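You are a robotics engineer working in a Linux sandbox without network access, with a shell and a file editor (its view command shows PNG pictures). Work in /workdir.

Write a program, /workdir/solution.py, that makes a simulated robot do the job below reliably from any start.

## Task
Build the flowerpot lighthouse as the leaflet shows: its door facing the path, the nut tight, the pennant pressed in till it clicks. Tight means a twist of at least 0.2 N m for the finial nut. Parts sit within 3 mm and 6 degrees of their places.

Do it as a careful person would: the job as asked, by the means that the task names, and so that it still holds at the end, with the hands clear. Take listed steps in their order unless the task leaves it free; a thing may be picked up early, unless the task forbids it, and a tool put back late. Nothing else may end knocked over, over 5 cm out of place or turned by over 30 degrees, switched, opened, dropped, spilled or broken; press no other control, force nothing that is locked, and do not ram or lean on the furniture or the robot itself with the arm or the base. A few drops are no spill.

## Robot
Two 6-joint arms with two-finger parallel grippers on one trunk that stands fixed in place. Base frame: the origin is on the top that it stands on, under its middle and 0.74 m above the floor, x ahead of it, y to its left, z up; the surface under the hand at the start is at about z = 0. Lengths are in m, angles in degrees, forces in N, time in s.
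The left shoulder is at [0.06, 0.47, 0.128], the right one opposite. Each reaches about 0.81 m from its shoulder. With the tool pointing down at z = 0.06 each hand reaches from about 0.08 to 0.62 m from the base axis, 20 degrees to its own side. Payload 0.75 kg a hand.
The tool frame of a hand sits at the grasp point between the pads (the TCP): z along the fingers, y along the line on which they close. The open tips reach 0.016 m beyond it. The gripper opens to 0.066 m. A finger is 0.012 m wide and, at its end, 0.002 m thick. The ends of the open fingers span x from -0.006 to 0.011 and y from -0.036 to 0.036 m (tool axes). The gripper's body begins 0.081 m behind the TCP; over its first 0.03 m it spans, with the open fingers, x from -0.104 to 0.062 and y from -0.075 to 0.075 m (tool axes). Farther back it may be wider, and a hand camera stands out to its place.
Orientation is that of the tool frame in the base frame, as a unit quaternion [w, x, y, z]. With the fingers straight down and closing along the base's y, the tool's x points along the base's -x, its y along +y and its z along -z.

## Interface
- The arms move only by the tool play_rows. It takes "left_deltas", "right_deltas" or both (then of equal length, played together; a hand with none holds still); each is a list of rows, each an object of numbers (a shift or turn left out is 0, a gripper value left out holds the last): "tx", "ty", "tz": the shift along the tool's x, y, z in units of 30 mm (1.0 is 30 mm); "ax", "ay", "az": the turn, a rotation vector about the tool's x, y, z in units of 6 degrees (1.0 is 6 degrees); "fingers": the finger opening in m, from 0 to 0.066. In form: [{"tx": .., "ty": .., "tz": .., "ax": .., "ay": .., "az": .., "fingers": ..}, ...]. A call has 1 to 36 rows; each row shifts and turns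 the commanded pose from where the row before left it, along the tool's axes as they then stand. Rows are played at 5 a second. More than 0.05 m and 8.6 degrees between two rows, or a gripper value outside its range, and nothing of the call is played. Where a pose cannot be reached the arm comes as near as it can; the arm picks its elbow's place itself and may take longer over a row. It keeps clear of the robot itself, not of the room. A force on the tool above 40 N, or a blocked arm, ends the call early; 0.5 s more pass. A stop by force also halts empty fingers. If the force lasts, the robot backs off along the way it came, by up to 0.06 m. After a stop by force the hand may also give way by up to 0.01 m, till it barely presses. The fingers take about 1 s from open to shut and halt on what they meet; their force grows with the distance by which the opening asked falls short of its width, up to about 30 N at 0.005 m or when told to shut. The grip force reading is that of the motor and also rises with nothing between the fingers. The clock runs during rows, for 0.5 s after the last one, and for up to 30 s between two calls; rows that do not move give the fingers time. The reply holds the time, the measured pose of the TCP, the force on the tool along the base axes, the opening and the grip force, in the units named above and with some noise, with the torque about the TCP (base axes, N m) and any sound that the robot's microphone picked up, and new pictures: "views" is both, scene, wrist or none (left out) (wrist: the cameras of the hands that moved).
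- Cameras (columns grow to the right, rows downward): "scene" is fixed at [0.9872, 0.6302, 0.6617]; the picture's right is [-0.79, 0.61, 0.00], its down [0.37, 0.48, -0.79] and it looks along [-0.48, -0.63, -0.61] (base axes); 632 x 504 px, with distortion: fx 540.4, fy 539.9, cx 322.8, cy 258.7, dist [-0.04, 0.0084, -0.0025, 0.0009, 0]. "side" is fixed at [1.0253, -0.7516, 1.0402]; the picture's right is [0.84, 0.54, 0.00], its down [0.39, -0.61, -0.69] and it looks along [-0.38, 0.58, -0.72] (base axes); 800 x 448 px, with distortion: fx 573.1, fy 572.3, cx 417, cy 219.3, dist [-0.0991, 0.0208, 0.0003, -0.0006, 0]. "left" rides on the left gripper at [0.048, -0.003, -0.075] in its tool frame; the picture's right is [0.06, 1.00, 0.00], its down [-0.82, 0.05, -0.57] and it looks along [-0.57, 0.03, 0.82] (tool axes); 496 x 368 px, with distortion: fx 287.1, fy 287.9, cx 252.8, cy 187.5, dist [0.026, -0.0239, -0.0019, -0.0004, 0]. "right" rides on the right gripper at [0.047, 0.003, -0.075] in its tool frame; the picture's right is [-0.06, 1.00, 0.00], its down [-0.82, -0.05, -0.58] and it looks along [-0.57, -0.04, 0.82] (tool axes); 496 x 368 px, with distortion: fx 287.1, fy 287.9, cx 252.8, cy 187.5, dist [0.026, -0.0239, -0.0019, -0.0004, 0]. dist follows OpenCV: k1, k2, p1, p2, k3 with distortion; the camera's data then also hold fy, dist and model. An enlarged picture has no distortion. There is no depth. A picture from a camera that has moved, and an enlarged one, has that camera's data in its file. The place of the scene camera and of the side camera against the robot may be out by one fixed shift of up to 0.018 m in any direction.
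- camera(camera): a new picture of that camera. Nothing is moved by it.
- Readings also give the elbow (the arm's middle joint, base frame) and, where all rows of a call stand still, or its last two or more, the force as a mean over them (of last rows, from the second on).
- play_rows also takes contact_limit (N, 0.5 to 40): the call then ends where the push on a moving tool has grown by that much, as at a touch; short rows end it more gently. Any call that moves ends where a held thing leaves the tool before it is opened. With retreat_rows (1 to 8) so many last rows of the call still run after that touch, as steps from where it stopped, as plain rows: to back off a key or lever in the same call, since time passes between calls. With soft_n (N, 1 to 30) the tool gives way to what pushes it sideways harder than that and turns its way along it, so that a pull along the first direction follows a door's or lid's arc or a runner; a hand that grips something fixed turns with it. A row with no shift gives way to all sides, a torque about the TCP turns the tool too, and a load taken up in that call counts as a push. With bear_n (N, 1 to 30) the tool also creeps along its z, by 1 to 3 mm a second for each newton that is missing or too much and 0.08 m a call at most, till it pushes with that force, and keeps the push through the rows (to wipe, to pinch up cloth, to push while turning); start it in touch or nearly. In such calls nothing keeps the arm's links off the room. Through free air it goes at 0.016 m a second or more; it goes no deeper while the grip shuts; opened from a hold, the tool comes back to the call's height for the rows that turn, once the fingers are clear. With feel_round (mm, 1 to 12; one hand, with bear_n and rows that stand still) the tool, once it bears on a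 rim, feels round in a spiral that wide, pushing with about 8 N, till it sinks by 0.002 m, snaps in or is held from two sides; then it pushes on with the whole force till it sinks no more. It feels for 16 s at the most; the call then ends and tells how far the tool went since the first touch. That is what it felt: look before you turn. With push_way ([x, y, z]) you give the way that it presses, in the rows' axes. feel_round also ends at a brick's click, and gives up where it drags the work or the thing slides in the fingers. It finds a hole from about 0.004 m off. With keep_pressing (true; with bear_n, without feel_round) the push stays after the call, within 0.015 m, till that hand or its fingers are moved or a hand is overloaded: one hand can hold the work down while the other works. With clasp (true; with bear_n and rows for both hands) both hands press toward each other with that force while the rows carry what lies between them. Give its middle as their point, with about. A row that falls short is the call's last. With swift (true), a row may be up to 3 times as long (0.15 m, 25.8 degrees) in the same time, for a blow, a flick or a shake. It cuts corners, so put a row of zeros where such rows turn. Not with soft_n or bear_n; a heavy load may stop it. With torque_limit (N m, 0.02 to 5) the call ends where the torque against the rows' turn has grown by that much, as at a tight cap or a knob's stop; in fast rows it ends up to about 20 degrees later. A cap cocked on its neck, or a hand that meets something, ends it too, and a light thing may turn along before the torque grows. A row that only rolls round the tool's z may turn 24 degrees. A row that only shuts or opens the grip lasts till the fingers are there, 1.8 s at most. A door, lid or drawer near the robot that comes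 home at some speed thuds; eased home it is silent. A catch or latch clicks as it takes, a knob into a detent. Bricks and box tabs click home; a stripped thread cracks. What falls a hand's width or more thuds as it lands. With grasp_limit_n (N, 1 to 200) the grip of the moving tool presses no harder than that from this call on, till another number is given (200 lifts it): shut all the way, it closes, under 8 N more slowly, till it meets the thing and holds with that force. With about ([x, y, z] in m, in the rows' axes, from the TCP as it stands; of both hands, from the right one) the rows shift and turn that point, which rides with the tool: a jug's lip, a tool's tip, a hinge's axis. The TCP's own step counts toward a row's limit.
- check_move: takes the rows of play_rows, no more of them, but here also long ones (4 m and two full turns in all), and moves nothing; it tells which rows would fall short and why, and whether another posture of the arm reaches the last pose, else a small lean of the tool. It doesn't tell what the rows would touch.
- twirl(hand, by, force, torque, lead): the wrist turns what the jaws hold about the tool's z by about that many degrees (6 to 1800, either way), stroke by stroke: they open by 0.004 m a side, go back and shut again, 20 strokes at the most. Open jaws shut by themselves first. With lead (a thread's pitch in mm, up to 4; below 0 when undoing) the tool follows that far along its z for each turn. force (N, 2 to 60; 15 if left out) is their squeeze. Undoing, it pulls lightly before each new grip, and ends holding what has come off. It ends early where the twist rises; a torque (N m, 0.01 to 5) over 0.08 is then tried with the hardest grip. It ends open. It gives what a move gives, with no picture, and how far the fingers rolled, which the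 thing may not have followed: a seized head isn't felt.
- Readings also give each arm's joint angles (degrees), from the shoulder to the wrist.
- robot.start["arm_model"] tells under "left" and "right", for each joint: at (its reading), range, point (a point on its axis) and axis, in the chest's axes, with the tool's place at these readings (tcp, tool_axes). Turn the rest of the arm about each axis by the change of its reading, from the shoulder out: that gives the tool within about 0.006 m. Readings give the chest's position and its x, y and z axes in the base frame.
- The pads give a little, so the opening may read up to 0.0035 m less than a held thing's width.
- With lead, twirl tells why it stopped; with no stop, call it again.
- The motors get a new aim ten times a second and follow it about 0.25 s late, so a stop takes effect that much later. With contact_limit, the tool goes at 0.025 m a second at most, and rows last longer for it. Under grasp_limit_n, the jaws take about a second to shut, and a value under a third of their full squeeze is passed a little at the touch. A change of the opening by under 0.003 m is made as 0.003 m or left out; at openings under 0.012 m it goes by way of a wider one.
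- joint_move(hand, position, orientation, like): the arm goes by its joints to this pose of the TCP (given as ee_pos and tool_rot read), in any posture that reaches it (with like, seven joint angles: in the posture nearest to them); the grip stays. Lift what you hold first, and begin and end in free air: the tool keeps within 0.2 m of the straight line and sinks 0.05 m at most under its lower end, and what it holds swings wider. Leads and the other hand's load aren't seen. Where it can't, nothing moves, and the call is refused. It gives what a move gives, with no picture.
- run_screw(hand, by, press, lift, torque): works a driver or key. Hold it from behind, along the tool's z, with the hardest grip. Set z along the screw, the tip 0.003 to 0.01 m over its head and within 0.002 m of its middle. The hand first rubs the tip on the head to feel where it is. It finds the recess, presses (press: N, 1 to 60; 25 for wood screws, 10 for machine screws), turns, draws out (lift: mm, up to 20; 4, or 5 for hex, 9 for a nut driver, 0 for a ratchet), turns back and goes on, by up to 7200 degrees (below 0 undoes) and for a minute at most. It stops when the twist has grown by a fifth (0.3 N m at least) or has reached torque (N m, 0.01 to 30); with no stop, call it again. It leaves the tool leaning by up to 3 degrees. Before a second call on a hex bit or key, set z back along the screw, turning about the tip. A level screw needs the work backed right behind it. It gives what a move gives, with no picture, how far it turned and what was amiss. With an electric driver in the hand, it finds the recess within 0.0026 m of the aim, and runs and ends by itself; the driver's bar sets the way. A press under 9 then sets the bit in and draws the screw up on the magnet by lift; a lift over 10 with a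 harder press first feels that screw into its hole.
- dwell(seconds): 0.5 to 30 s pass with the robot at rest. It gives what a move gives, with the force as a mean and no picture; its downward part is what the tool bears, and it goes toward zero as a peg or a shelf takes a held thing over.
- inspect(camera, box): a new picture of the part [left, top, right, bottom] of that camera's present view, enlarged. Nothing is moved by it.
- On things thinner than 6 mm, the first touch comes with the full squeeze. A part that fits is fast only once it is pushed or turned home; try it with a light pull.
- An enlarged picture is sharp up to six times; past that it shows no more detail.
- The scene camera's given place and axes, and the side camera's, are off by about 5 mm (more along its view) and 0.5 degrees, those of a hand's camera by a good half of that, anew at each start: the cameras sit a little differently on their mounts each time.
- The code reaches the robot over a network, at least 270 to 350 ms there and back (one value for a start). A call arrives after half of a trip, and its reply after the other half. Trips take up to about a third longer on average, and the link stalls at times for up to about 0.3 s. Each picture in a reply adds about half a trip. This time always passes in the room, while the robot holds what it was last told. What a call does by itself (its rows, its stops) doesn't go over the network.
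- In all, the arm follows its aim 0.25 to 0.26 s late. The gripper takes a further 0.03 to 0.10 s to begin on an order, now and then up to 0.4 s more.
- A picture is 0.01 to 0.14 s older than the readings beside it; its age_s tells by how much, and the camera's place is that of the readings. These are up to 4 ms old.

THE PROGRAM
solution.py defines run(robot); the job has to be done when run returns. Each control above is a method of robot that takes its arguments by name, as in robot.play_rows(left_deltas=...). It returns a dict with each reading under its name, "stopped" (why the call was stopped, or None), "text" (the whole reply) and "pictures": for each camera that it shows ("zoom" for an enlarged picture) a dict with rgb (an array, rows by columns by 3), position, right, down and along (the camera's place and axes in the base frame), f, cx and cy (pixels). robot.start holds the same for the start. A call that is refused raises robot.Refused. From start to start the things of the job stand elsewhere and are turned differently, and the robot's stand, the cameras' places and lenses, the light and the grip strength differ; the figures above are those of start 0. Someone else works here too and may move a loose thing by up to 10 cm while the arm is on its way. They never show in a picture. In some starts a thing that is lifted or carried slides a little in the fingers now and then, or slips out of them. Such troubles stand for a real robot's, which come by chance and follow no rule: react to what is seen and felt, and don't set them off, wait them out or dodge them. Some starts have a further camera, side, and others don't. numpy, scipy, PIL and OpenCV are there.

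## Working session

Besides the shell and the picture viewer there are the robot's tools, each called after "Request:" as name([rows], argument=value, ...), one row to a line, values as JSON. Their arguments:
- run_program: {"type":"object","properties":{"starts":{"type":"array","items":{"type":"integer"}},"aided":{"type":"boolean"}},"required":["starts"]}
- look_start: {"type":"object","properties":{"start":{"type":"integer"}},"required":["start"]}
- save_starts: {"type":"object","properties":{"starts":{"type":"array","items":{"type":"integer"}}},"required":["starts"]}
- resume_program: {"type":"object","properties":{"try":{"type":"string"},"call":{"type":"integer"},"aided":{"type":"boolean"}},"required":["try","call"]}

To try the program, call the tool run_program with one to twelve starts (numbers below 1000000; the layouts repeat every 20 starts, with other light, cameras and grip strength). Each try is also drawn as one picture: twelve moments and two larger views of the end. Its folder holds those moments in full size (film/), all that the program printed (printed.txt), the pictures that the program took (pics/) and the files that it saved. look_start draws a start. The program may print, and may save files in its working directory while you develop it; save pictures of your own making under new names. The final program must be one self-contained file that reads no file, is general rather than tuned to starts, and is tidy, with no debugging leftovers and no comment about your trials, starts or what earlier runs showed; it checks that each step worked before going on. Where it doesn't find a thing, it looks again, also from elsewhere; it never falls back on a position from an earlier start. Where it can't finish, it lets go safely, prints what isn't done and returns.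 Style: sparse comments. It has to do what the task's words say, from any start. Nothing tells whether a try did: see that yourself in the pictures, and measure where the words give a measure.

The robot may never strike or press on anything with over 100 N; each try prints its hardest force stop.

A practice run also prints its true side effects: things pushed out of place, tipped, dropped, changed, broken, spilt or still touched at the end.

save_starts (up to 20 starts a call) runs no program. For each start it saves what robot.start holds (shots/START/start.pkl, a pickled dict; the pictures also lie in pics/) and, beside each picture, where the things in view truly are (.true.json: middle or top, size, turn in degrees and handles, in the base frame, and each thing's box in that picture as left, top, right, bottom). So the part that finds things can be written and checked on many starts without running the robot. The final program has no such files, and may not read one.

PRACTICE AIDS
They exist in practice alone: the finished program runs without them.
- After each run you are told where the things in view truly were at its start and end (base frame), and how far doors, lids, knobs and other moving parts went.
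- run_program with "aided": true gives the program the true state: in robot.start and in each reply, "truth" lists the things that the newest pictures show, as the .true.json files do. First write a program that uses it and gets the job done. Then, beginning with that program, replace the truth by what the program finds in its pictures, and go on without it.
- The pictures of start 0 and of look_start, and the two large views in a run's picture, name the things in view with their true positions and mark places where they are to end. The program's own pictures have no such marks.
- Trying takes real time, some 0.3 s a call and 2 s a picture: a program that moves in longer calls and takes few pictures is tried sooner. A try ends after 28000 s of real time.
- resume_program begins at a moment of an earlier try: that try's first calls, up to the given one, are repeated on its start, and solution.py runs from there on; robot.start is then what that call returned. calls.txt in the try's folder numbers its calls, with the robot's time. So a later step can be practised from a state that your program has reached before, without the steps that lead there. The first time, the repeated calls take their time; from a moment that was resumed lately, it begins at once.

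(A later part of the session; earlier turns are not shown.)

```bash
cd /workdir && ls && wc -l src/*.py && cat build.sh && cat dev/e13.py
```

```text
__pycache__
build.sh
dev
l.sh
mont.py
pics
ref
runs
shots
solution.py
src
start0
v.sh
   277 src/a_geom.py
    70 src/b_shapes.py
   478 src/c_vision.py
   304 src/d_arm.py
   218 src/e_room.py
   185 src/f_survey.py
   328 src/g_plan.py
   414 src/h_job.py
  2274 total
#!/bin/bash
# build.sh dev/exp.py -> development build; build.sh -> final build
cd /workdir
if [ -n "$1" ]; then cat src/*.py dev/harness.py $1 > solution.py; else cat src/*.py | grep -v '# DEV$' > solution.py; fi
python3 -m py_compile solution.py && wc -l solution.py
def dev_main(robot):
    B=RESTORE(sorted(glob.glob('/workdir/runs/037_start7/ck_*nut.pkl'))[-1]); step,p=B.todo[0]; base=B.base
    seat=seat_place(B.things,p,base.pose,step); plan=plan_part(B.arms,B.things,p,seat); arm=plan.arm
    B.pick(p,plan); arm.slide(shifted(arm.hand.pose,UP*0.05)); hand=plan.grasp.at(seat.at,plan.end_turn); arrival=inv(base.pose)@hand
    def raised(h,n=np.zeros(3)): return base.pose@pose(rz(yaw_of(arrival@p.local)),step.seat+UP*h+n)@inv(p.local)
    def look(s): B.observe(arm,carry(base.pose,step.seat+UP*0.02),{p:s,base:ON_TABLE})
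    B.travel(arm,arm.solve(raised(0.03))); look(spread(1.5,3))
    for k in range(16):
        n=rz(k*135*DEG)@[(0.8 if k<8 else 1.3)*MM,0,0]
        arm.slide(raised(step.depth+6*MM,n)); arm.settle(raised(step.depth+4*MM,n),0.5*MM,2*MM,1.2*DEG,p.pose[:3,3]); look(spread(.5,1))
        arm.settle(raised(step.depth+4*MM,n),0.5*MM,2*MM,1.2*DEG,p.pose[:3,3]); o=B.offset(p)/MM
        arm.slide(raised(step.depth-10*MM,n),4*MM,learn=0); zs=[B.offset(p)[2]/MM]; fs=[arm.force[2]]
        axis=p.pose[:3,3]; M=raised(0,n); at=0
        for a in (8,-8,8,0):
            if B.offset(p)[2]<4*MM: break
            arm.swivel(turned_about(M,rz(at*DEG),axis),axis,(a-at)*DEG,learn=0); at=a; zs.append(B.offset(p)[2]/MM); fs.append(arm.force[2])
        say('TRIAL',k,o,np.array(zs),np.array(fs),B.link.heard[-20:])
        arm.slide(shifted(arm.hand.pose,UP*0.014),4*MM)
```

```bash
cd /workdir && cat src/h_job.py
```

```text
# ---------------------------------------------------------------- the job

ON_TABLE = np.r_[0.7 * MM, 0.7 * MM, 0.2 * MM, 0.05 * DEG, 0.05 * DEG, 0.3 * DEG]
ON_THREAD = np.r_[0.4 * MM, 0.4 * MM, 0.7 * MM, 0.1 * DEG, 0.1 * DEG, 0.1 * DEG]
PITCH, HARDEST = 1.25 * MM, 200
FORCES = {"base": HARDEST, "nut": 20, "pennant": HARDEST}


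class Builder(Survey):
    """Puts the parts together in the leaflet's order."""

    def __init__(self, robot):
        super().__init__(robot)
        self.steps, self.done, self.plan = {}, [], None

    @property
    def todo(self):
        return [(step, part) for part, step in self.steps.items() if part not in self.done]

    def build(self):
        self.persist(self.survey)
        for step in STEPS:
            self.steps[next(t for t in self.things + self.lost if t.name == step.name and t not in self.steps)] = step
        CHECK(self, "surveyed")  # DEV
        self.finish()

    def finish(self):
        for _ in range(2 * len(STEPS)):
            if not self.todo:
                self.persist(self.inspect)
                if not self.todo:
                    return
            self.persist(self.mount, *self.todo[0])
            CHECK(self, self.done[-1].name)  # DEV

    def persist(self, job, *arguments):
        for attempt in range(7):
            try:
                if attempt:
                    self.recover()
                return job(*arguments)
            except Trouble as trouble:
                print(trouble)
                say("TROUBLE", trouble, traceback.extract_tb(trouble.__traceback__)[1:][-4:] and [f.name for f in traceback.extract_tb(trouble.__traceback__)])  # DEV
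        raise Trouble("giving up")

    def inspect(self):
        for arm in self.arms:
            self.park(arm)
        self.review(self.base.middle)

    def find(self, thing):
        super().find(thing)
        if thing in self.done and thing in self.things and self.seated(thing):
            thing.ride(self.base)
        elif thing in self.done:
            self.done.remove(thing)

    def mount(self, step, part):
        self.review(self.base.middle)
        if part in self.things and not self.seated(part):
            self.review(part.middle)
        for thing in [t for t in self.lost if t is part or t.name == "base"]:
            self.find(thing)
            if thing in self.lost:
                raise Trouble(f"the {thing.name} is nowhere to be seen")
        for _ in range(4):
            if not self.seated(part):
                if not any(norm(t.local[:2, 3]) < 0.02 for t in self.things if t.parent is self.base):
                    self.arrange_base()
                self.move(step, part)
        if not self.seated(part):
            raise Trouble(f"the {part.name} does not reach its seat")
        part.ride(self.base)
        if last_touch := {"large": self.face_path, "nut": self.tighten, "pennant": self.press_home}.get(part.name):
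            last_touch(part)
        self.done.append(part)
        say("DONE", part.name, self.offset(part) / MM, tilt_of(part.local) / DEG, yaw_of(part.local) / DEG)  # DEV

    def offset(self, part):
        """Where a part's mouth is, from where it will be when the part is seated."""
        step = self.steps[part]
        return carry(inv(self.base.pose) @ part.pose, UP * step.mouth) - step.seat - UP * step.mouth

    def seated(self, part):
        off, at = self.offset(part), inv(self.base.pose) @ part.pose
        if part.name in ("nut", "pennant"):
            return norm(off[:2]) < 3 * MM and abs(off[2]) < 0.01 and tilt_of(at) < 10 * DEG
        askew = part.name == "hut" and abs(np.sin(yaw_of(at))) > 0.08
        return norm(off[:2]) < 2 * MM and abs(off[2]) < 2 * MM and tilt_of(at) < 4.5 * DEG and not askew

    def guesses(self, thing):
        if thing not in self.done + [part for _, part in self.todo[:1]]:
            return [thing.pose]
        step, spin = self.steps[thing], rz(yaw_of(inv(self.base.pose) @ thing.pose) * (thing.name != "hut"))
        return [thing.pose] + [self.base.pose @ pose(spin, step.seat + UP * z) for z in np.arange(0, step.depth, 7 * MM)]

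    # ------------------------------------------------------------ taking and leaving

    def approach(self, arm, part, grasp, turn):
        self.make_way(arm)
        self.travel(arm, arm.solve(backed(grasp.at(part.pose, turn))), grasp.opening(turn))
        arm.anchor()
        loose = {thing: 2 * ON_TABLE if thing is self.base else spread(1.5, 2) for thing in part.lineage()[::-1]}
        views = self.observe(arm, part.middle, loose, max(part.shape.size * 0.8, 0.06))
        goal = grasp.at(part.pose, turn)
        if part.name == "large":
            find_door(part, views, self.things)
        near = shifted(backed(goal, 0.014), UP * 2 * MM)
        arm.slide(near)
        arm.settle(near, 2 * MM, 3 * MM, 2 * DEG)
        arm.slide(goal)
        arm.settle(goal, 1.2 * MM, 1.5 * MM, 2 * DEG, tries=5)
        say("   at grasp", gap(goal, arm.hand.pose) / spread(1, 1), arm.force)  # DEV

    def seize(self, arm, part, grasp, turn, force):
        arm.grip(0, force)
        say("   shut", arm.opening / MM, grasp.span(turn) / MM, arm.force, PX[0].last[arm.name + "_gripper_force"])  # DEV
        if not -4.5 * MM < arm.opening - grasp.span(turn) < 6 * MM:
            arm.grip(grasp.opening(turn))
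            raise Trouble(f"the {part.name} is not between the fingers")
        if part.name == "hut":
            part.pose = part.pose @ pose(rz(skew(turn)))
        if part.lineage()[-1] is not self.base:
            held = inv(arm.hand.pose) @ part.pose
            part.pose = arm.hand.pose @ shifted(held, -carry(held, UP * grasp.height) * [0, 1, 0])
        part.ride(arm.hand)
        arm.held = part

    def pick(self, part, plan):
        arm, self.plan = plan.arm, plan
        say("PLAN", part.name, arm.name, round(plan.cost, 1), "lean", round(plan.grasp.lean / DEG), plan.grasp.flip, plan.grasp.height / MM, round(plan.turn / DEG), round(plan.end_turn / DEG), plan.end.at[:3, 3] / MM)  # DEV
        part.pose = plan.start.at
        self.approach(arm, part, plan.grasp, plan.turn)
        self.seize(arm, part, plan.grasp, plan.turn, FORCES.get(part.name, 15))

    def let_go(self, arm):
        """Eases the grip, so that the part finds its own rest, then opens the fingers and draws them back."""
        for opening in arm.opening + np.array([5, 14]) * MM:
            arm.play([arm.aim] * 4, opening)
        if arm.held:
            arm.held.ride(None)
        arm.held = None
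        arm.slide(backed(arm.hand.pose))

    def move(self, step, part):
        """Takes a part to its seat, or to a station on the way there."""
        if part.name == "large":
            find_door(part, self.watch(part.middle, 0.06), self.things)
        seat = seat_place(self.things, part, self.base.pose, step)
        if not (plan := plan_part(self.arms, self.things, part, seat)):
            raise Trouble(f"no hand can take the {part.name}")
        arm = plan.arm
        self.pick(part, plan)
        arm.slide(shifted(arm.hand.pose, UP * plan.start.rise))
        if plan.end is seat:
            self.insert(arm, part, plan.grasp.at(seat.at, plan.end_turn))
        else:
            self.set_down(arm, plan.end.at, plan.grasp.at(plan.end.at, plan.end_turn))
        self.let_go(arm)
        if plan.end is seat and part.name not in ("nut", "pennant"):
            part.pose = shifted(part.pose, -UP * self.offset(part)[2])
        self.observe(arm, part.middle, {part: spread(1.5, 2.5), self.base: ON_TABLE}, 0.07)
        say("   left at", self.offset(part) / MM, tilt_of(part.pose) / DEG)  # DEV

    def set_down(self, arm, at, hand):
        """Rests what is held at a pose; the hand's planned pose tells how it is turned."""
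        part = arm.held
        self.travel(arm, arm.solve(shifted(hand, UP * 0.04)))
        with contextlib.suppress(Trouble):
            self.observe(arm, part.middle - UP * 0.015, {part: spread(1.5, 3)}, 0.07)
        held = hand @ part.local
        goal = pose(swing(held[:3, 2], at[:3, 2]) @ held[:3, :3], at[:3, 3]) @ inv(part.local)
        if (q := arm.solve(goal)) is None or self.obstacles(arm).clearance(arm, q, arm.opening) < -MM:
            goal = shifted(hand, UP * max(at[2, 3] - held[2, 3], 0))
        arm.slide(shifted(goal, UP * 7 * MM))
        arm.settle(shifted(goal, UP * 6 * MM), 2 * MM, 2.5 * MM, 1 * DEG)
        arm.lower(goal)

    def insert(self, arm, part, hand):
        """Brings what is held over its seat, lines it up by eye and lets it down."""
        step, base = self.steps[part], self.base
        arrival, self.link.heard = inv(base.pose) @ hand, ""

        def raised(height):
            spin = yaw_of(arrival @ part.local)
            right = np.round(spin / np.pi) * np.pi if part.name == "hut" else 0
            if part.name in ("hut", "large", "pennant") and abs(spin - right) < 12 * DEG:
                spin = right
            return base.pose @ pose(rz(spin), step.seat + UP * height) @ inv(part.local)

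        def look(sigma):
            point = carry(base.pose, step.seat + UP * (self.offset(part)[2] + part.shape.middle[2] / 2))
            self.observe(arm, point, {part: sigma, base: ON_TABLE})
            say("   seen", (self.offset(part) - UP * step.depth) / MM, tilt_of(part.pose) / DEG, arm.force)  # DEV

        self.travel(arm, arm.solve(raised(step.depth + step.mouth + 0.02)))
        look(spread(1.5, 3))
        if (q := arm.solve(raised(0))) is None or self.obstacles(arm).clearance(arm, q, arm.opening) < -2 * MM:
            raise Trouble(f"the {part.name} sits badly in the fingers")
        for _ in range(9):
            if self.offset(part)[2] > step.depth + 10 * MM:
                arm.slide(raised(step.depth + 6 * MM))
            arm.settle(raised(step.depth + 4 * MM), 0.5 * MM, 2 * MM, 1.2 * DEG, carry(part.pose, UP * step.mouth))
            look(spread(0.5, 1))
            if norm(self.offset(part)[:2]) > 1 * MM:
                continue
            arm.slide(raised(step.depth - 10 * MM), 4 * MM, learn=0)
            look(spread(1, 2))
            if self.offset(part)[2] < step.depth - step.caught:
                break
            arm.slide(shifted(arm.hand.pose, UP * 5 * MM))
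        else:
            raise Trouble(f"the {part.name} does not go in")
        if part.name == "nut":
            self.start_thread(arm, part)
        elif part.name == "pennant":
            self.push(arm, 9)
        elif step.depth > 0.02:
            arm.slide(raised(5 * MM), learn=0)
            arm.lower(raised(0))
        say("   seat", self.offset(part) / MM, arm.force)  # DEV

    def arrange_base(self):
        """Carries the base, by its bare rod, to where both hands reach it well."""
        base = self.base
        for _ in range(3):
            if not (plan := plan_base(self.arms, self.things, base, [t for t in self.todo if t[1] in self.things])):
                return
            arm, bias = plan.arm, plan.arm.bias
            self.pick(base, plan)
            way = [at @ inv(base.local) for at in base_way(base.pose, plan.end.at)]
            lifted = shifted(arm.hand.pose, UP * BASE_LIFT)
            arm.bear(UP * 6)
            arm.slide(lifted, 4 * MM)
            arm.settle(lifted, 4 * MM, 3 * MM, 2 * DEG)
            say("   lifted", gap(lifted, arm.hand.pose) / spread(1, 1), arm.force)  # DEV
            arm.follow(list(itertools.accumulate(way, lambda q, M: arm.chain.refine(M, q), initial=arm.q))[1:])
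            arm.lower(plan.end.at @ inv(base.local))
            arm.bear(np.zeros(3))
            arm.bias = bias
            self.let_go(arm)
            self.sight_base(arm)
            say("   base", gap(plan.end.at, base.pose) / spread(1, 1))  # DEV

    def sight_base(self, arm):
        base = self.base
        base.pose = pose(rz(yaw_of(base.pose)), base.pose[:3, 3] * [1, 1, 0])
        self.observe(arm, base.middle, {base: spread(3, 2) * FLAT}, 0.14)

    # ------------------------------------------------------------ turning and pressing

    def stroke(self, part):
        """Turns a part on the rod, by one stroke, toward the way that the leaflet shows."""
        arm, grasp, turn, most = plan_stroke(self.arms, grasps(part.name), self.things, part, -yaw_of(part.local))
        self.approach(arm, part, grasp, turn)
        M, axis, angle = arm.hand.pose, part.pose[:3, 3], np.clip(-yaw_of(part.local), *sorted((0, most)))
        say("STROKE", part.name, arm.name, round(grasp.lean / DEG), grasp.flip, round(most / DEG), round(angle / DEG, 1))  # DEV
        self.seize(arm, part, grasp, turn, 15)
        arm.swivel(M, axis, angle)
        arm.settle(turned_about(M, rz(angle), axis), 1.5 * MM, 3 * MM, 0.8 * DEG, tries=3)
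        self.let_go(arm)
        self.sight_base(arm)
        part.pose = pose(rz(yaw_of(part.pose)), carry(self.base.pose, self.steps[part].seat))
        views = self.observe(arm, part.middle, {part: spread(1, 3)}, part.shape.size + 0.015)
        part.ride(self.base)
        return views

    def face_path(self, pot):
        views = self.watch(pot.middle, 0.06)
        for _ in range(10):
            if not find_door(pot, views, self.things):
                door = carry(pot.pose, DOOR_MIDLINE[3])
                arm, q = self.vantage(door, -pot.pose[:3, 1])
                self.make_way(arm)
                self.travel(arm, q, WIDE)
                views = views + self.observe(arm, pot.middle, {self.base: ON_TABLE, pot: spread(0.5, 0.5)})
                views = [view.frozen() for view in views]
            elif abs(yaw_of(pot.local)) > 2.5 * DEG:
                views = self.stroke(pot)
            else:
                return
        raise Trouble("the door does not face the path")

    def start_thread(self, arm, nut):
        """Gives the nut its first stroke while it is still held."""
        _, grasp, turn, angle = plan_stroke([arm], [self.plan.grasp], self.things, nut, -np.pi)
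        M, axis = arm.hand.pose, nut.pose[:3, 3]
        back = wrap(turn - yaw_of(inv(nut.local) @ inv(grasp.hand)))
        arm.swivel(M, axis, back, MM, learn=0)
        arm.swivel(turned_about(M, rz(back), axis), axis, angle, 3 * MM, learn=0)
        say("   first stroke", round(back / DEG), round(angle / DEG))  # DEV

    def wind(self, arm, nut, M, angle):
        """One stroke on the nut; tells whether it forced the pads apart or took the base along."""
        axis, stood = nut.pose[:3, 3], self.base.pose
        stops = angle * (np.arange(1, 6) / 5 if self.offset(nut)[2] < 1.2 * MM else np.ones(1))
        arm.grip(0, HARDEST)
        reached, narrowest, tight = 0, arm.opening, False
        openings = [arm.opening]  # DEV
        if not 20 * MM < arm.opening < 29 * MM:
            raise Trouble("the nut is not between the fingers")
        for stop in stops:
            arm.swivel(turned_about(M, rz(reached), axis), axis, stop - reached, learn=0)
            reached, narrowest = stop, min(narrowest, arm.opening)
            openings.append(arm.opening)  # DEV
            if len(stops) > 1:
                self.observe(arm, self.base.middle, {self.base: ON_TABLE * [2, 2, 1, 1, 1, 10]}, 0.14)
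                tight = arm.opening > narrowest + 0.6 * MM or gap(stood, self.base.pose)[5] < -5 * DEG
                if tight or arm.opening < 22 * MM:
                    break
        say("   wind", self.offset(nut) / MM, np.array(openings) / MM, gap(stood, self.base.pose) / spread(1, 1), tight, arm.force, arm.moment * 100, TRUE("nut"), TRUE("base"))  # DEV
        arm.grip(0.039)
        arm.swivel(turned_about(M, rz(reached), nut.pose[:3, 3]), nut.pose[:3, 3], -reached)
        return tight

    def tighten(self, nut):
        nut.local = pose(p=UP * nut.local[2, 3])
        arm, grasp, turn, angle = plan_stroke(self.arms, grasps("nut"), self.things, nut, -np.pi)
        say("WIND", arm.name, round(grasp.lean / DEG), grasp.flip, grasp.height / MM, round(angle / DEG))  # DEV
        heading, start, refusals = yaw_of(nut.pose) + turn, self.offset(nut)[2], 0
        self.approach(arm, nut, grasp, turn)
        for strokes in itertools.count(1):
            nut.local = pose(p=UP * nut.local[2, 3])
            M = grasp.at(pose(p=nut.pose[:3, 3]), heading)
            arm.settle(M, 0.8 * MM, 2 * MM, 3 * DEG, tries=3)
            refusals += self.wind(arm, nut, M, angle)
            if refusals == 2:
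                self.let_go(arm)
                return self.sight_base(arm)
            self.observe(arm, nut.middle - UP * 0.02, {self.base: 2 * ON_TABLE, nut: ON_THREAD})
            if strokes * -angle / (2 * np.pi) * PITCH > start - self.offset(nut)[2] + 3 * MM:
                raise Trouble("the nut does not get tighter")

    @property
    def clicked(self):
        return "snap" in self.link.heard or "click" in self.link.heard

    def push(self, arm, most):
        """Presses down ever harder, till a click, a slip or that force."""
        start, rest = arm.hand.pose, arm.force[2]
        for force in np.arange(3, most + 12, 2):
            arm.bear(-UP * force)
            slip = gap(start, arm.hand.pose)
            say("   push", force, slip / spread(1, 1), arm.force, self.link.heard)  # DEV
            if self.clicked or arm.force[2] - rest > most or norm(slip[:2]) > 4 * MM or slip[2] < -14 * MM:
                break
        arm.bear(np.zeros(3))

    def press_home(self, pennant):
        views = self.watch(pennant.middle, 0.04)
        for _ in range(7):
            find_flag(pennant, views, self.things)
            if self.clicked or abs(yaw_of(pennant.local)) < 3.5 * DEG:
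                break
            views = self.stroke(pennant)
        if self.clicked:
            return
        CHECK(self, "flag")  # DEV
        arm, heading = plan_press(self.arms, pennant)
        self.make_way(arm)
        self.travel(arm, arm.solve(pressing(pennant, heading, 0.03)), 0)
        for height in (8 * MM, 3 * MM):
            self.observe(arm, pennant.middle, {self.base: ON_TABLE, pennant: spread(1, 1)})
            arm.slide(pressing(pennant, heading, height))
            arm.settle(pressing(pennant, heading, height), 0.6 * MM, 2 * MM)
        arm.lower(pressing(pennant, heading, 0))
        self.push(arm, 32)
        arm.slide(shifted(arm.hand.pose, UP * 0.03))
        if not self.clicked:
            raise Trouble("the pennant has not clicked")

    # ------------------------------------------------------------ after trouble

    def give_back(self, arm):
        """Leaves what is held on the rod, on the table or where it came from."""
        part, plan = arm.held, self.plan
        arm.grip(0)
        if arm.opening < 3 * MM:
            arm.held = None
            self.lose(part)
            arm.slide(shifted(arm.hand.pose, UP * np.clip(0.12 - arm.hand.pose[2, 3], 0.01, 0.06)))
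            return
        if part is self.base:
            arm.lower(shifted(arm.hand.pose, -UP * part.pose[2, 3]))
        elif norm(self.offset(part)[:2]) > 4 * MM or self.offset(part)[2] > self.steps[part].depth - MM:
            arm.slide(shifted(arm.hand.pose, UP * 0.02))
            place, turn = plan_return(self.things, part, plan)
            self.set_down(arm, place.at, plan.grasp.at(place.at, turn))
        self.let_go(arm)

    def recover(self):
        """Gets both hands empty and clear."""
        for arm in self.arms:
            arm.bear(np.zeros(3))
            if arm.held:
                self.give_back(arm)
            elif self.obstacles(arm).clearance(arm, arm.q, arm.opening) < 8 * MM:
                self.let_go(arm)
        for arm in self.arms:
            self.park(arm)


def run(robot):
    builder = Builder(robot)
    try:
        builder.build()
    except Trouble:
        with contextlib.suppress(Trouble):
            builder.recover()
    if missing := [step.name for step, _ in builder.todo] if builder.steps else PARTS:
        print("Not done:", ", ".join(missing))
```

Request:
resume_program(try="037_start7", call=836, aided=true)

```text
start 7: the program ran to its end; ended at 2077 s after 209 calls; force stops 0; side effects: light pennant is still touched; picture: runs/041_start7/film.png
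truly, at the start (base frame, m): lighthouse base middle [0.477, -0.095, 0.116], turned 91.0 degrees; large tower pot middle [0.463, -0.284, 0.04], turned -180.0 degrees; medium tower pot middle [0.477, -0.437, 0.036], turned 163.0 degrees; small tower pot middle [0.582, -0.271, 0.032], turned 144.0 degrees; wooden spacer middle [0.569, -0.483, 0.028], turned 43.0 degrees; wooden spacer middle [0.55, -0.427, 0.028], turned -82.0 degrees; gallery saucer middle [0.392, 0.118, 0.016], turned -173.0 degrees; lamp bead middle [0.369, 0.275, 0.02], turned -163.0 degrees; lantern tube middle [0.643, 0.157, 0.022], turned 22.0 degrees; lantern roof middle [0.625, 0.039, 0.01], turned 102.0 degrees; toy hut middle [0.652, 0.231, 0.02], turned -170.0 degrees; toy tree middle [0.433, 0.186, 0.021], turned -130.0 degrees; finial nut middle [0.43, 0.329, 0.011], turned 6.0 degrees; blue pennant middle [0.584, 0.244, 0.013], turned -13.0 degrees; leaflet middle [0.212, -0.126, 0.133], turned 94.0 degrees; ware board middle [0.492, 0.18, 0.012], turned 93.0 degrees
truly, at the end (base frame, m): lighthouse base middle [0.427, -0.023, 0.116], turned 176.0 degrees; large tower pot middle [0.427, -0.023, 0.055], turned 175.0 degrees; medium tower pot middle [0.427, -0.023, 0.102], turned -48.0 degrees; small tower pot middle [0.427, -0.024, 0.149], turned 175.0 degrees; wooden spacer middle [0.427, -0.024, 0.148], turned 81.0 degrees; wooden spacer middle [0.427, -0.024, 0.105], turned -26.0 degrees; gallery saucer middle [0.426, -0.023, 0.179], turned -103.0 degrees; lamp bead middle [0.426, -0.023, 0.188], turned 43.0 degrees; lantern tube middle [0.426, -0.024, 0.193], turned -40.0 degrees; lantern roof middle [0.427, -0.024, 0.213], turned 72.0 degrees; toy hut middle [0.357, -0.006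, 0.044], turned 175.0 degrees; toy tree middle [0.498, -0.011, 0.043], turned 122.0 degrees; finial nut middle [0.427, -0.023, 0.236], turned -122.0 degrees; blue pennant middle [0.436, -0.017, 0.278], turned 32.0 degrees; leaflet middle [0.212, -0.126, 0.133], turned 94.0 degrees; ware board middle [0.507, -0.374, 0.005], turned 89.0 degrees
cpu 31.415322645999996
```

```bash
cd /workdir && cat src/a_geom.py src/b_shapes.py
```

```text
"""Builds the flowerpot lighthouse with two leaning hands, guided by shape models fitted to the pictures."""
import collections
import contextlib
import functools
import itertools

import cv2
import numpy as np
from scipy.linalg import block_diag
from scipy.spatial import ConvexHull
from scipy.spatial.transform import Rotation

cv2.setNumThreads(1)
MM, DEG = 1e-3, np.pi / 180
UP = np.array([0.0, 0.0, 1.0])
RNG = np.random.default_rng(0)
norm, inv = np.linalg.norm, np.linalg.inv


class Trouble(Exception):
    """A step did not work out."""


# ---------------------------------------------------------------- poses

def plane_turn(angle, i, j):
    R = np.zeros(np.shape(angle) + (3, 3))
    R[..., i, i] = R[..., j, j] = np.cos(angle)
    R[..., j, i] = np.sin(angle)
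    R[..., i, j], R[..., 3 - i - j, 3 - i - j] = -R[..., j, i], 1
    return R


def ry(angle):
    return plane_turn(angle, 2, 0)


def rz(angle):
    return plane_turn(angle, 0, 1)


def pose(R=np.eye(3), p=(0, 0, 0)):
    M = np.zeros(np.shape(R)[:-2] + (4, 4))
    M[..., :3, :3], M[..., :3, 3], M[..., 3, 3] = R, p, 1
    return M


def rot(v):
    return cv2.Rodrigues(np.asarray(v, float))[0]


def rotvec(R):
    return Rotation.from_matrix(R).as_rotvec()


def unit(v):
    return v / (norm(v, axis=-1, keepdims=True) + 1e-12)


def wrap(a):
    return (a + np.pi) % (2 * np.pi) - np.pi


def carry(M, points):
    return points @ M[:3, :3].T + M[:3, 3]


def shifted(M, d):
    return pose(M[..., :3, :3], M[..., :3, 3] + d)


def nudged(M, d):
    """M shifted by d[:3] and turned about its own origin by d[3:], both in base axes."""
    return pose(rot(d[3:]) @ M[:3, :3], M[:3, 3] + d[:3])


def gap(A, B):
    """The nudge that takes A to B."""
    return np.r_[B[:3, 3] - A[:3, 3], rotvec(B[:3, :3] @ A[:3, :3].T)]


def turned_about(M, R, point):
    return pose(R @ M[:3, :3], point + R @ (M[:3, 3] - point))


def swing(a, b):
    """The shortest rotation that takes direction a to direction b."""
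    axis = np.cross(a, b)
    if norm(axis) < 1e-9 and a @ b < 0:
        axis = np.cross(a, [0.6, 0.8, 0.01]) * 1e-6
    return rot(unit(axis) * np.arctan2(norm(axis), a @ b))


def tilt_of(M):
    return np.arccos(np.clip(M[2, 2], -1, 1))


def yaw_of(M):
    R = swing(M[:3, 2], UP) @ M[:3, :3]
    return np.arctan2(R[1, 0], R[0, 0])


def grid(xs, ys, step, z=0):
    return np.array([(x, y, z) for x in np.arange(*xs, step) for y in np.arange(*ys, step)])


def spread(shift, turn):
    """Standard deviations of a nudge, from mm and degrees."""
    return np.r_[np.ones(3) * shift * MM, np.ones(3) * turn * DEG]


# ---------------------------------------------------------------- shapes

class Lathe:
    """A solid of revolution; rows of (radius, height, paint up to the next row) in mm run anticlockwise."""
    CELL, RIM = 0.25 * MM, 3 * MM

    def __init__(self, rows, at=(0, 0, 0)):
        self.rz = np.array([r[:2] for r in rows], float) * MM
        self.paint = [r[2] for r in rows]
        self.at = np.array(at, float) * MM
        self.step = np.roll(self.rz, -1, 0) - self.rz
        self.normal = unit(self.step[:, ::-1] * [1, -1])
        self.real = self.rz[:, 0] + np.roll(self.rz[:, 0], -1) > 0
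        bend = np.sum(self.normal * np.roll(self.normal, 1, 0), 1)
        self.crease = (bend < np.cos(38 * DEG)) | (np.array(self.paint) != np.roll(self.paint, 1))
        self.low = np.array([0, self.rz[:, 1].min() - self.RIM])
        self.field = None
        r = self.rz[:, 0].max()
        self.box = self.at + [[-r, -r, self.rz[:, 1].min()], [r, r, self.rz[:, 1].max()]]

    def distance(self, points):
        if self.field is None:
            size = np.ceil((self.rz.max(0) + self.RIM - self.low) / self.CELL).astype(int) + 1
            grid = self.low + np.stack(np.indices(size), -1) * self.CELL
            near, inside = np.full(size, 1.0), np.zeros(size, bool)
            for a, d in zip(self.rz[self.real], self.step[self.real]):
                t = np.clip((grid - a) @ d / (d @ d), 0, 1)
                near = np.minimum(near, norm(grid - a - t[..., None] * d, axis=-1))
                if d[1]:
                    t = (grid[..., 1] + 1e-7 - a[1]) / d[1]
                    inside ^= (t >= 0) & (t < 1) & (a[0] + t * d[0] > grid[..., 0])
            self.field = np.where(inside, -near, near).astype(np.float32)
        p = points - self.at
        i = np.hypot(p[..., 0], p[..., 1]) / self.CELL
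        j = (p[..., 2] - self.low[1]) / self.CELL
        ic, jc = np.minimum(i, self.field.shape[0] - 1), np.clip(j, 0, self.field.shape[1] - 1)
        return self.field[(ic + 0.5).astype(int), (jc + 0.5).astype(int)] + np.hypot(i - ic, j - jc) * self.CELL

    def outline(self, eye, pitch):
        eye = eye - self.at
        reach, side = np.hypot(eye[0], eye[1]) + 1e-9, np.arctan2(eye[1], eye[0])
        points, tangents = [], []
        for k, (r, z) in enumerate(self.rz):
            if r > 0:
                n = int(np.clip(2 * np.pi * r / pitch, 10, 120))
                a = (np.arange(n) + 0.37 * k) * 2 * np.pi / n
                f0, f1 = (m[0] * (reach * np.cos(a - side) - r) + m[1] * (eye[2] - z) > 0
                          for m in self.normal[[k - 1, k]])
                a = a[(f0 | f1) if self.crease[k] else (f0 != f1)]
                points.append(np.c_[r * np.cos(a), r * np.sin(a), 0 * a + z])
                tangents.append(np.c_[-np.sin(a), np.cos(a), 0 * a])
            (nr, nz), (dr, dz) = self.normal[k], self.step[k]
            if self.real[k] and nr > 0.05 and abs(c := (nr * r - nz * (eye[2] - z)) / (nr * reach)) < 1:
                n = int(np.hypot(dr, dz) / pitch + 0.6)
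                t = (np.arange(n) + 0.5) / max(n, 1)
                for a in (side - np.arccos(c), side + np.arccos(c)):
                    points.append(np.c_[(r + t * dr) * np.cos(a), (r + t * dr) * np.sin(a), z + t * dz])
                    tangents.append(np.tile(unit(np.array([dr * np.cos(a), dr * np.sin(a), dz])), (n, 1)))
        return np.vstack(points) + self.at, np.vstack(tangents)

    def skin(self, pitch):
        for k in np.flatnonzero(self.real):
            n = int(norm(self.step[k]) / pitch + 1)
            for r, z in self.rz[k] + np.outer((np.arange(n) + 0.5) / n, self.step[k]):
                m = int(2 * np.pi * r / pitch + 3)
                a = (np.arange(m) + z / pitch * 0.4) * 2 * np.pi / m
                out = np.c_[np.cos(a), np.sin(a), 0 * a]
                yield self.at + out * r + UP * z, out * self.normal[k, 0] + UP * self.normal[k, 1], self.paint[k]


class Block:
    """A convex solid, from its corners in mm."""

    def __init__(self, corners, paint):
        self.corners, self.paint = np.array(corners, float) * MM, paint
        hull = ConvexHull(self.corners)
        self.faces = [(self.corners[s], e[:3]) for s, e in zip(hull.simplices, hull.equations)]
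        self.box = np.array([self.corners.min(0), self.corners.max(0)])
        sides = np.c_[np.vstack([-np.eye(3), np.eye(3)]), np.r_[self.box[0], -self.box[1]]]
        self.planes = np.unique(np.vstack([hull.equations, sides]).round(7), axis=0)
        edges = [(np.delete(s, k), hull.equations[[i, j], :3]) for i, s in enumerate(hull.simplices)
                 for k, j in enumerate(hull.neighbors[i]) if i < j]
        self.edges = [(self.corners[ends], n) for ends, n in edges if n[0] @ n[1] < 0.999]

    def distance(self, points):
        return (points @ self.planes[:, :3].T + self.planes[:, 3]).max(-1)

    def outline(self, eye, pitch):
        points, tangents = [np.zeros((0, 3))], [np.zeros((0, 3))]
        for (a, b), normals in self.edges:
            front = normals @ (eye - a) > 0
            if front.sum() == 1 or front.all() and normals[0] @ normals[1] < 0.85:
                n = int(norm(b - a) / pitch + 0.4)
                points.append(a + np.outer((np.arange(n) + 0.5) / max(n, 1), b - a))
                tangents.append(np.tile(unit(b - a), (n, 1)))
        return np.vstack(points), np.vstack(tangents)

    def skin(self, pitch):
        for (a, b, c), normal in self.faces:
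            n = int(norm(np.cross(b - a, c - a)) / 2 / pitch ** 2 + 1)
            u = (0.5 + np.outer(np.arange(n) + 1, [0.7549, 0.5698])) % 1
            u[u.sum(1) > 1] = 1 - u[u.sum(1) > 1]
            yield a + u @ [b - a, c - a], np.tile(normal, (n, 1)), self.paint


class Mark:
    """A painted line on a surface, from its points in mm."""

    def __init__(self, points, normal):
        self.points, self.normal = np.array(points, float) * MM, np.array(normal, float)

    def outline(self, eye, pitch):
        steps = np.diff(self.points, axis=0)
        run = np.r_[0, np.cumsum(norm(steps, axis=1))]
        at = np.arange(pitch / 2, run[-1], pitch)
        if unit(eye - self.points[0]) @ self.normal < 0.25:
            at = at[:0]
        k = np.searchsorted(run, at) - 1
        return self.points[k] + unit(steps[k]) * (at - run[k])[:, None], unit(steps[k])


class Shape:
    def __init__(self, *solids, marks=(), clear=False):
        self.solids, self.marks, self.clear = solids, tuple(marks), clear
        boxes = np.array([s.box for s in solids])
        self.box = np.array([boxes[:, 0].min(0), boxes[:, 1].max(0)])
        self.middle, self.size = self.box.mean(0), norm(self.box[1] - self.box[0]) / 2
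        self.skins = {}

    def distance(self, points):
        return np.min([s.distance(points) for s in self.solids], 0)

    def outline(self, eye, pitch):
        return [np.vstack(x) for x in zip(*(s.outline(eye, pitch) for s in self.solids + self.marks))]

    def skin(self, pitch):
        """Points, normals and paints all over the surface."""
        if pitch not in self.skins:
            rows = [row for s in self.solids for row in s.skin(pitch)]
            points, normals = np.vstack([r[0] for r in rows]), np.vstack([r[1] for r in rows])
            paints = np.concatenate([[r[2]] * len(r[0]) for r in rows])
            bare = self.distance(points + normals * 0.5 * MM) > 0
            self.skins[pitch] = points[bare], normals[bare], paints[bare]
        return self.skins[pitch]

    def hides(self, points, eye, depth=0.3 * MM):
        hidden = np.zeros(len(points), bool)
        ray = unit(eye - points) + 1e-12
        for solid in () if self.clear else self.solids:
            ends = (solid.box[:, None] + np.array([depth, -depth])[:, None, None] - points) / ray
            near = np.maximum(ends.min(0).max(1), 0.5 * MM if depth > 0 else 2.5 * MM)
            far = np.minimum(ends.max(0).min(1), norm(eye - points, axis=1))
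            k = np.flatnonzero((far > near) & ~hidden)
            if len(k):
                t = near[k, None] + (far - near)[k, None] * np.linspace(0.02, 1, 40) ** 1.2
                hidden[k] = (solid.distance(points[k, None] + t[..., None] * ray[k, None]) < -depth).any(1)
        return hidden


def brick(xs, ys, zs, paint="black"):
    return Block(list(itertools.product(xs, ys, zs)), paint)


def oval(x, y, z, a, b):
    t = np.linspace(0, 2 * np.pi, 25)
    return Mark(np.c_[x + a * np.cos(t), y + b * np.sin(t), z + 0 * t], UP)


def turned(paint, *rows, at=(0, 0, 0)):
    return Lathe([(*row, paint)[:3] for row in rows], at)


def pot(height, rim, top, paint, rim_paint):
    band = top + 4 * (rim - 1.8 - top) / (height - 9.6)
    ledge = (rim - 2.35, 12) if paint == rim_paint else (rim - 1.8, 9.6)  # in one colour its inner edge is not seen
    return Shape(turned("clay", (rim - 5, 0), (rim, 0, rim_paint), (rim, 9.6, rim_paint), (*ledge, paint),
                        (band, height - 4), (top, height), (4.6, height), (4.6, height - 4), (top - 3, height - 4)))


DOOR_MIDLINE = np.array([(0, -38.6 + (z - 9.6) * 0.227, z) for z in range(15, 35, 3)]) * MM
FITTINGS = np.array([(0, 0, 22), (-69.5, -18.5, 22), (71, 1, 22), (71, -25, 22)]) * MM
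PLATE_RIM = np.array([(x, y, z) for x in range(-100, 101, 10) for y in range(-72, 73, 9) for z in (4, 20)
                      if abs(x) == 100 or abs(y) == 72]) * MM
SHAPES = {
    "base": Shape(brick((-100, 100), (-72, 72), (0, 22), "green"),
                  turned("steel", (0, 22), (3.9, 22), (3.9, 229.2), (3.1, 230), (0, 230)),
                  *[turned("cream", (0, 0), (3, 0), (3, 8.2), (2, 9.2), (0, 9.2), at=(71, y, 22)) for y in (1, -25)],
                  marks=[oval(-69.5, -18.5, 22, 5.4, 5.4), oval(-1, -46.4, 22, 10, 3.9),
                         oval(1.2, -55.7, 22, 10, 3.9), oval(-1, -65.1, 22, 10, 3.9)]),
    "large": pot(62, 40, 26.4, "white", "black"),
    "medium": pot(54, 35, 22.9, "red", "red"),
    "small": pot(46, 30, 19.3, "white", "white"),
    "spacer": Shape(turned("cream", (6.1, 0), (9.5, 0), (9.5, 38), (6.1, 38), (4.6, 36.5), (4.6, 1.5))),
    "saucer": Shape(turned("black", (4.6, 0), (29, 0), (29, 13.5), (25.1, 13.5), (25.1, 4.5), (4.6, 4.5))),
    "bead": Shape(turned("yellow", (6.1, 0), (9, 0), (11.4, 5), (11.4, 17), (9, 22), (6.1, 22), (4.6, 20.5),
                         (4.6, 1.5))),
    "tube": Shape(turned("brass", (16, 0), (19.2, 0), (19.2, 3, "glass"), (19.2, 29), (19.2, 32), (16, 32, "glass")),
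                  clear=True),
    "roof": Shape(turned("red", (4.6, 0), (15, 0), (15, 3), (25, 3), (25, 11), (4.6, 17.2))),
    "tree": Shape(turned("pine", (0, 0, "cream"), (3.9, 0, "cream"), (3.9, 10, "brown"), (4.8, 10, "brown"),
                         (4.8, 17), (9.7, 17), (13, 20), (13, 30), (9.1, 38.7), (10.5, 39), (1, 62), (0, 62))),
    "nut": Shape(turned("brass", (4.5, 0), (12.9, 0), (12.9, 11), (8, 11), (8, 26), (5.4, 26), (4.2, 24.8),
                        (4.2, 1))),
    "pennant": Shape(turned("brass", (0, 0), (2.9, 0), (3.9, 1), (3.9, 11), (6.5, 11), (6.5, 22), (2.7, 25),
                            (2.7, 48), (0, 48)),
                     Block([(x, y, z) for x, z in ((2.7, 31), (2.7, 47), (29, 39)) for y in (-0.6, 0.6)], "blue")),
    "hut": Shape(brick((-16, 16), (-24.5, 24.5), (0, 26), "birch"),
                 Block([(x, y, z) for x, z in ((-16, 26), (16, 26), (0, 39)) for y in (-24.7, 24.7)], "blue")),
    "board": Shape(brick((-120, 120), (-140, 140), (0, 8), "wood")),
    "leaflet": Shape(*[Block([(x, y, z) for x in (-half, half) for y, z in side], "white") for half, side in (
        (209, ((-95, 0), (-90, 0), (55, 265))), (209, ((-90, 0), (96, 0), (96, 1))),
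        (150, ((-60, 0), (50, 0), (10, 150))))]),
    "rack": Shape(brick((-62, 62), (-12, 12), (0, 15), "brown"), marks=[oval(x, 0, 15, 5, 5) for x in (-45.5, 45.5)]),
}


def finger(side):
    blade = ((-1.4, 0, 16), (-1.4, 1, 16), (8.2, 0, 16), (8.2, 1, 16), (-26.7, 7.2, -56), (-26.7, 26.5, -56),
             (-20.7, 24.3, -39), (19, 6.4, -36.2), (19, 24.3, -36.2), (19, 7.2, -60), (19, 26.5, -60))
    lobe = [(x, y, z) for x, z in ((19, -36), (27, -43), (30.5, -50), (27, -58), (10, -60)) for y in (7.2, 26.5)]
    foot = list(itertools.product((-18, 18), (7.2, 24.5), (-79, -60)))
    return Shape(*[Block(np.array(corners) * (1, side, 1), "black") for corners in (blade, lobe, foot)])


def prism(outline, half_width):
    return Block([(x, y, z) for x, z in outline for y in (-half_width, half_width)], "black")


FINGERS = {side: finger(side) for side in (-1, 1)}
PALM = Shape(brick((-18, 18), (-76, 76), (-103, -79)), brick((-31, 27), (-22, 22), (-140, -90)),
             prism(((-102, -102), (-112, -127), (-76, -146), (-64, -122)), 22),
             prism(((-76, -146), (-64, -118), (-31, -112), (-31, -142)), 18),
             prism(((40, -81), (50, -71), (64, -80), (55, -95), (27, -90)), 12),
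             brick((-27, 27), (-30, 30), (-225, -140)))
LINKS = {1: Shape(brick((-22, 22), (-32, 32), (-25, 270)), brick((-22, 85), (-32, 32), (270, 325))),
         2: Shape(brick((-24, 24), (-32, 32), (0, 200))), 3: Shape(brick((-24, 24), (-30, 30), (0, 110)))}
```

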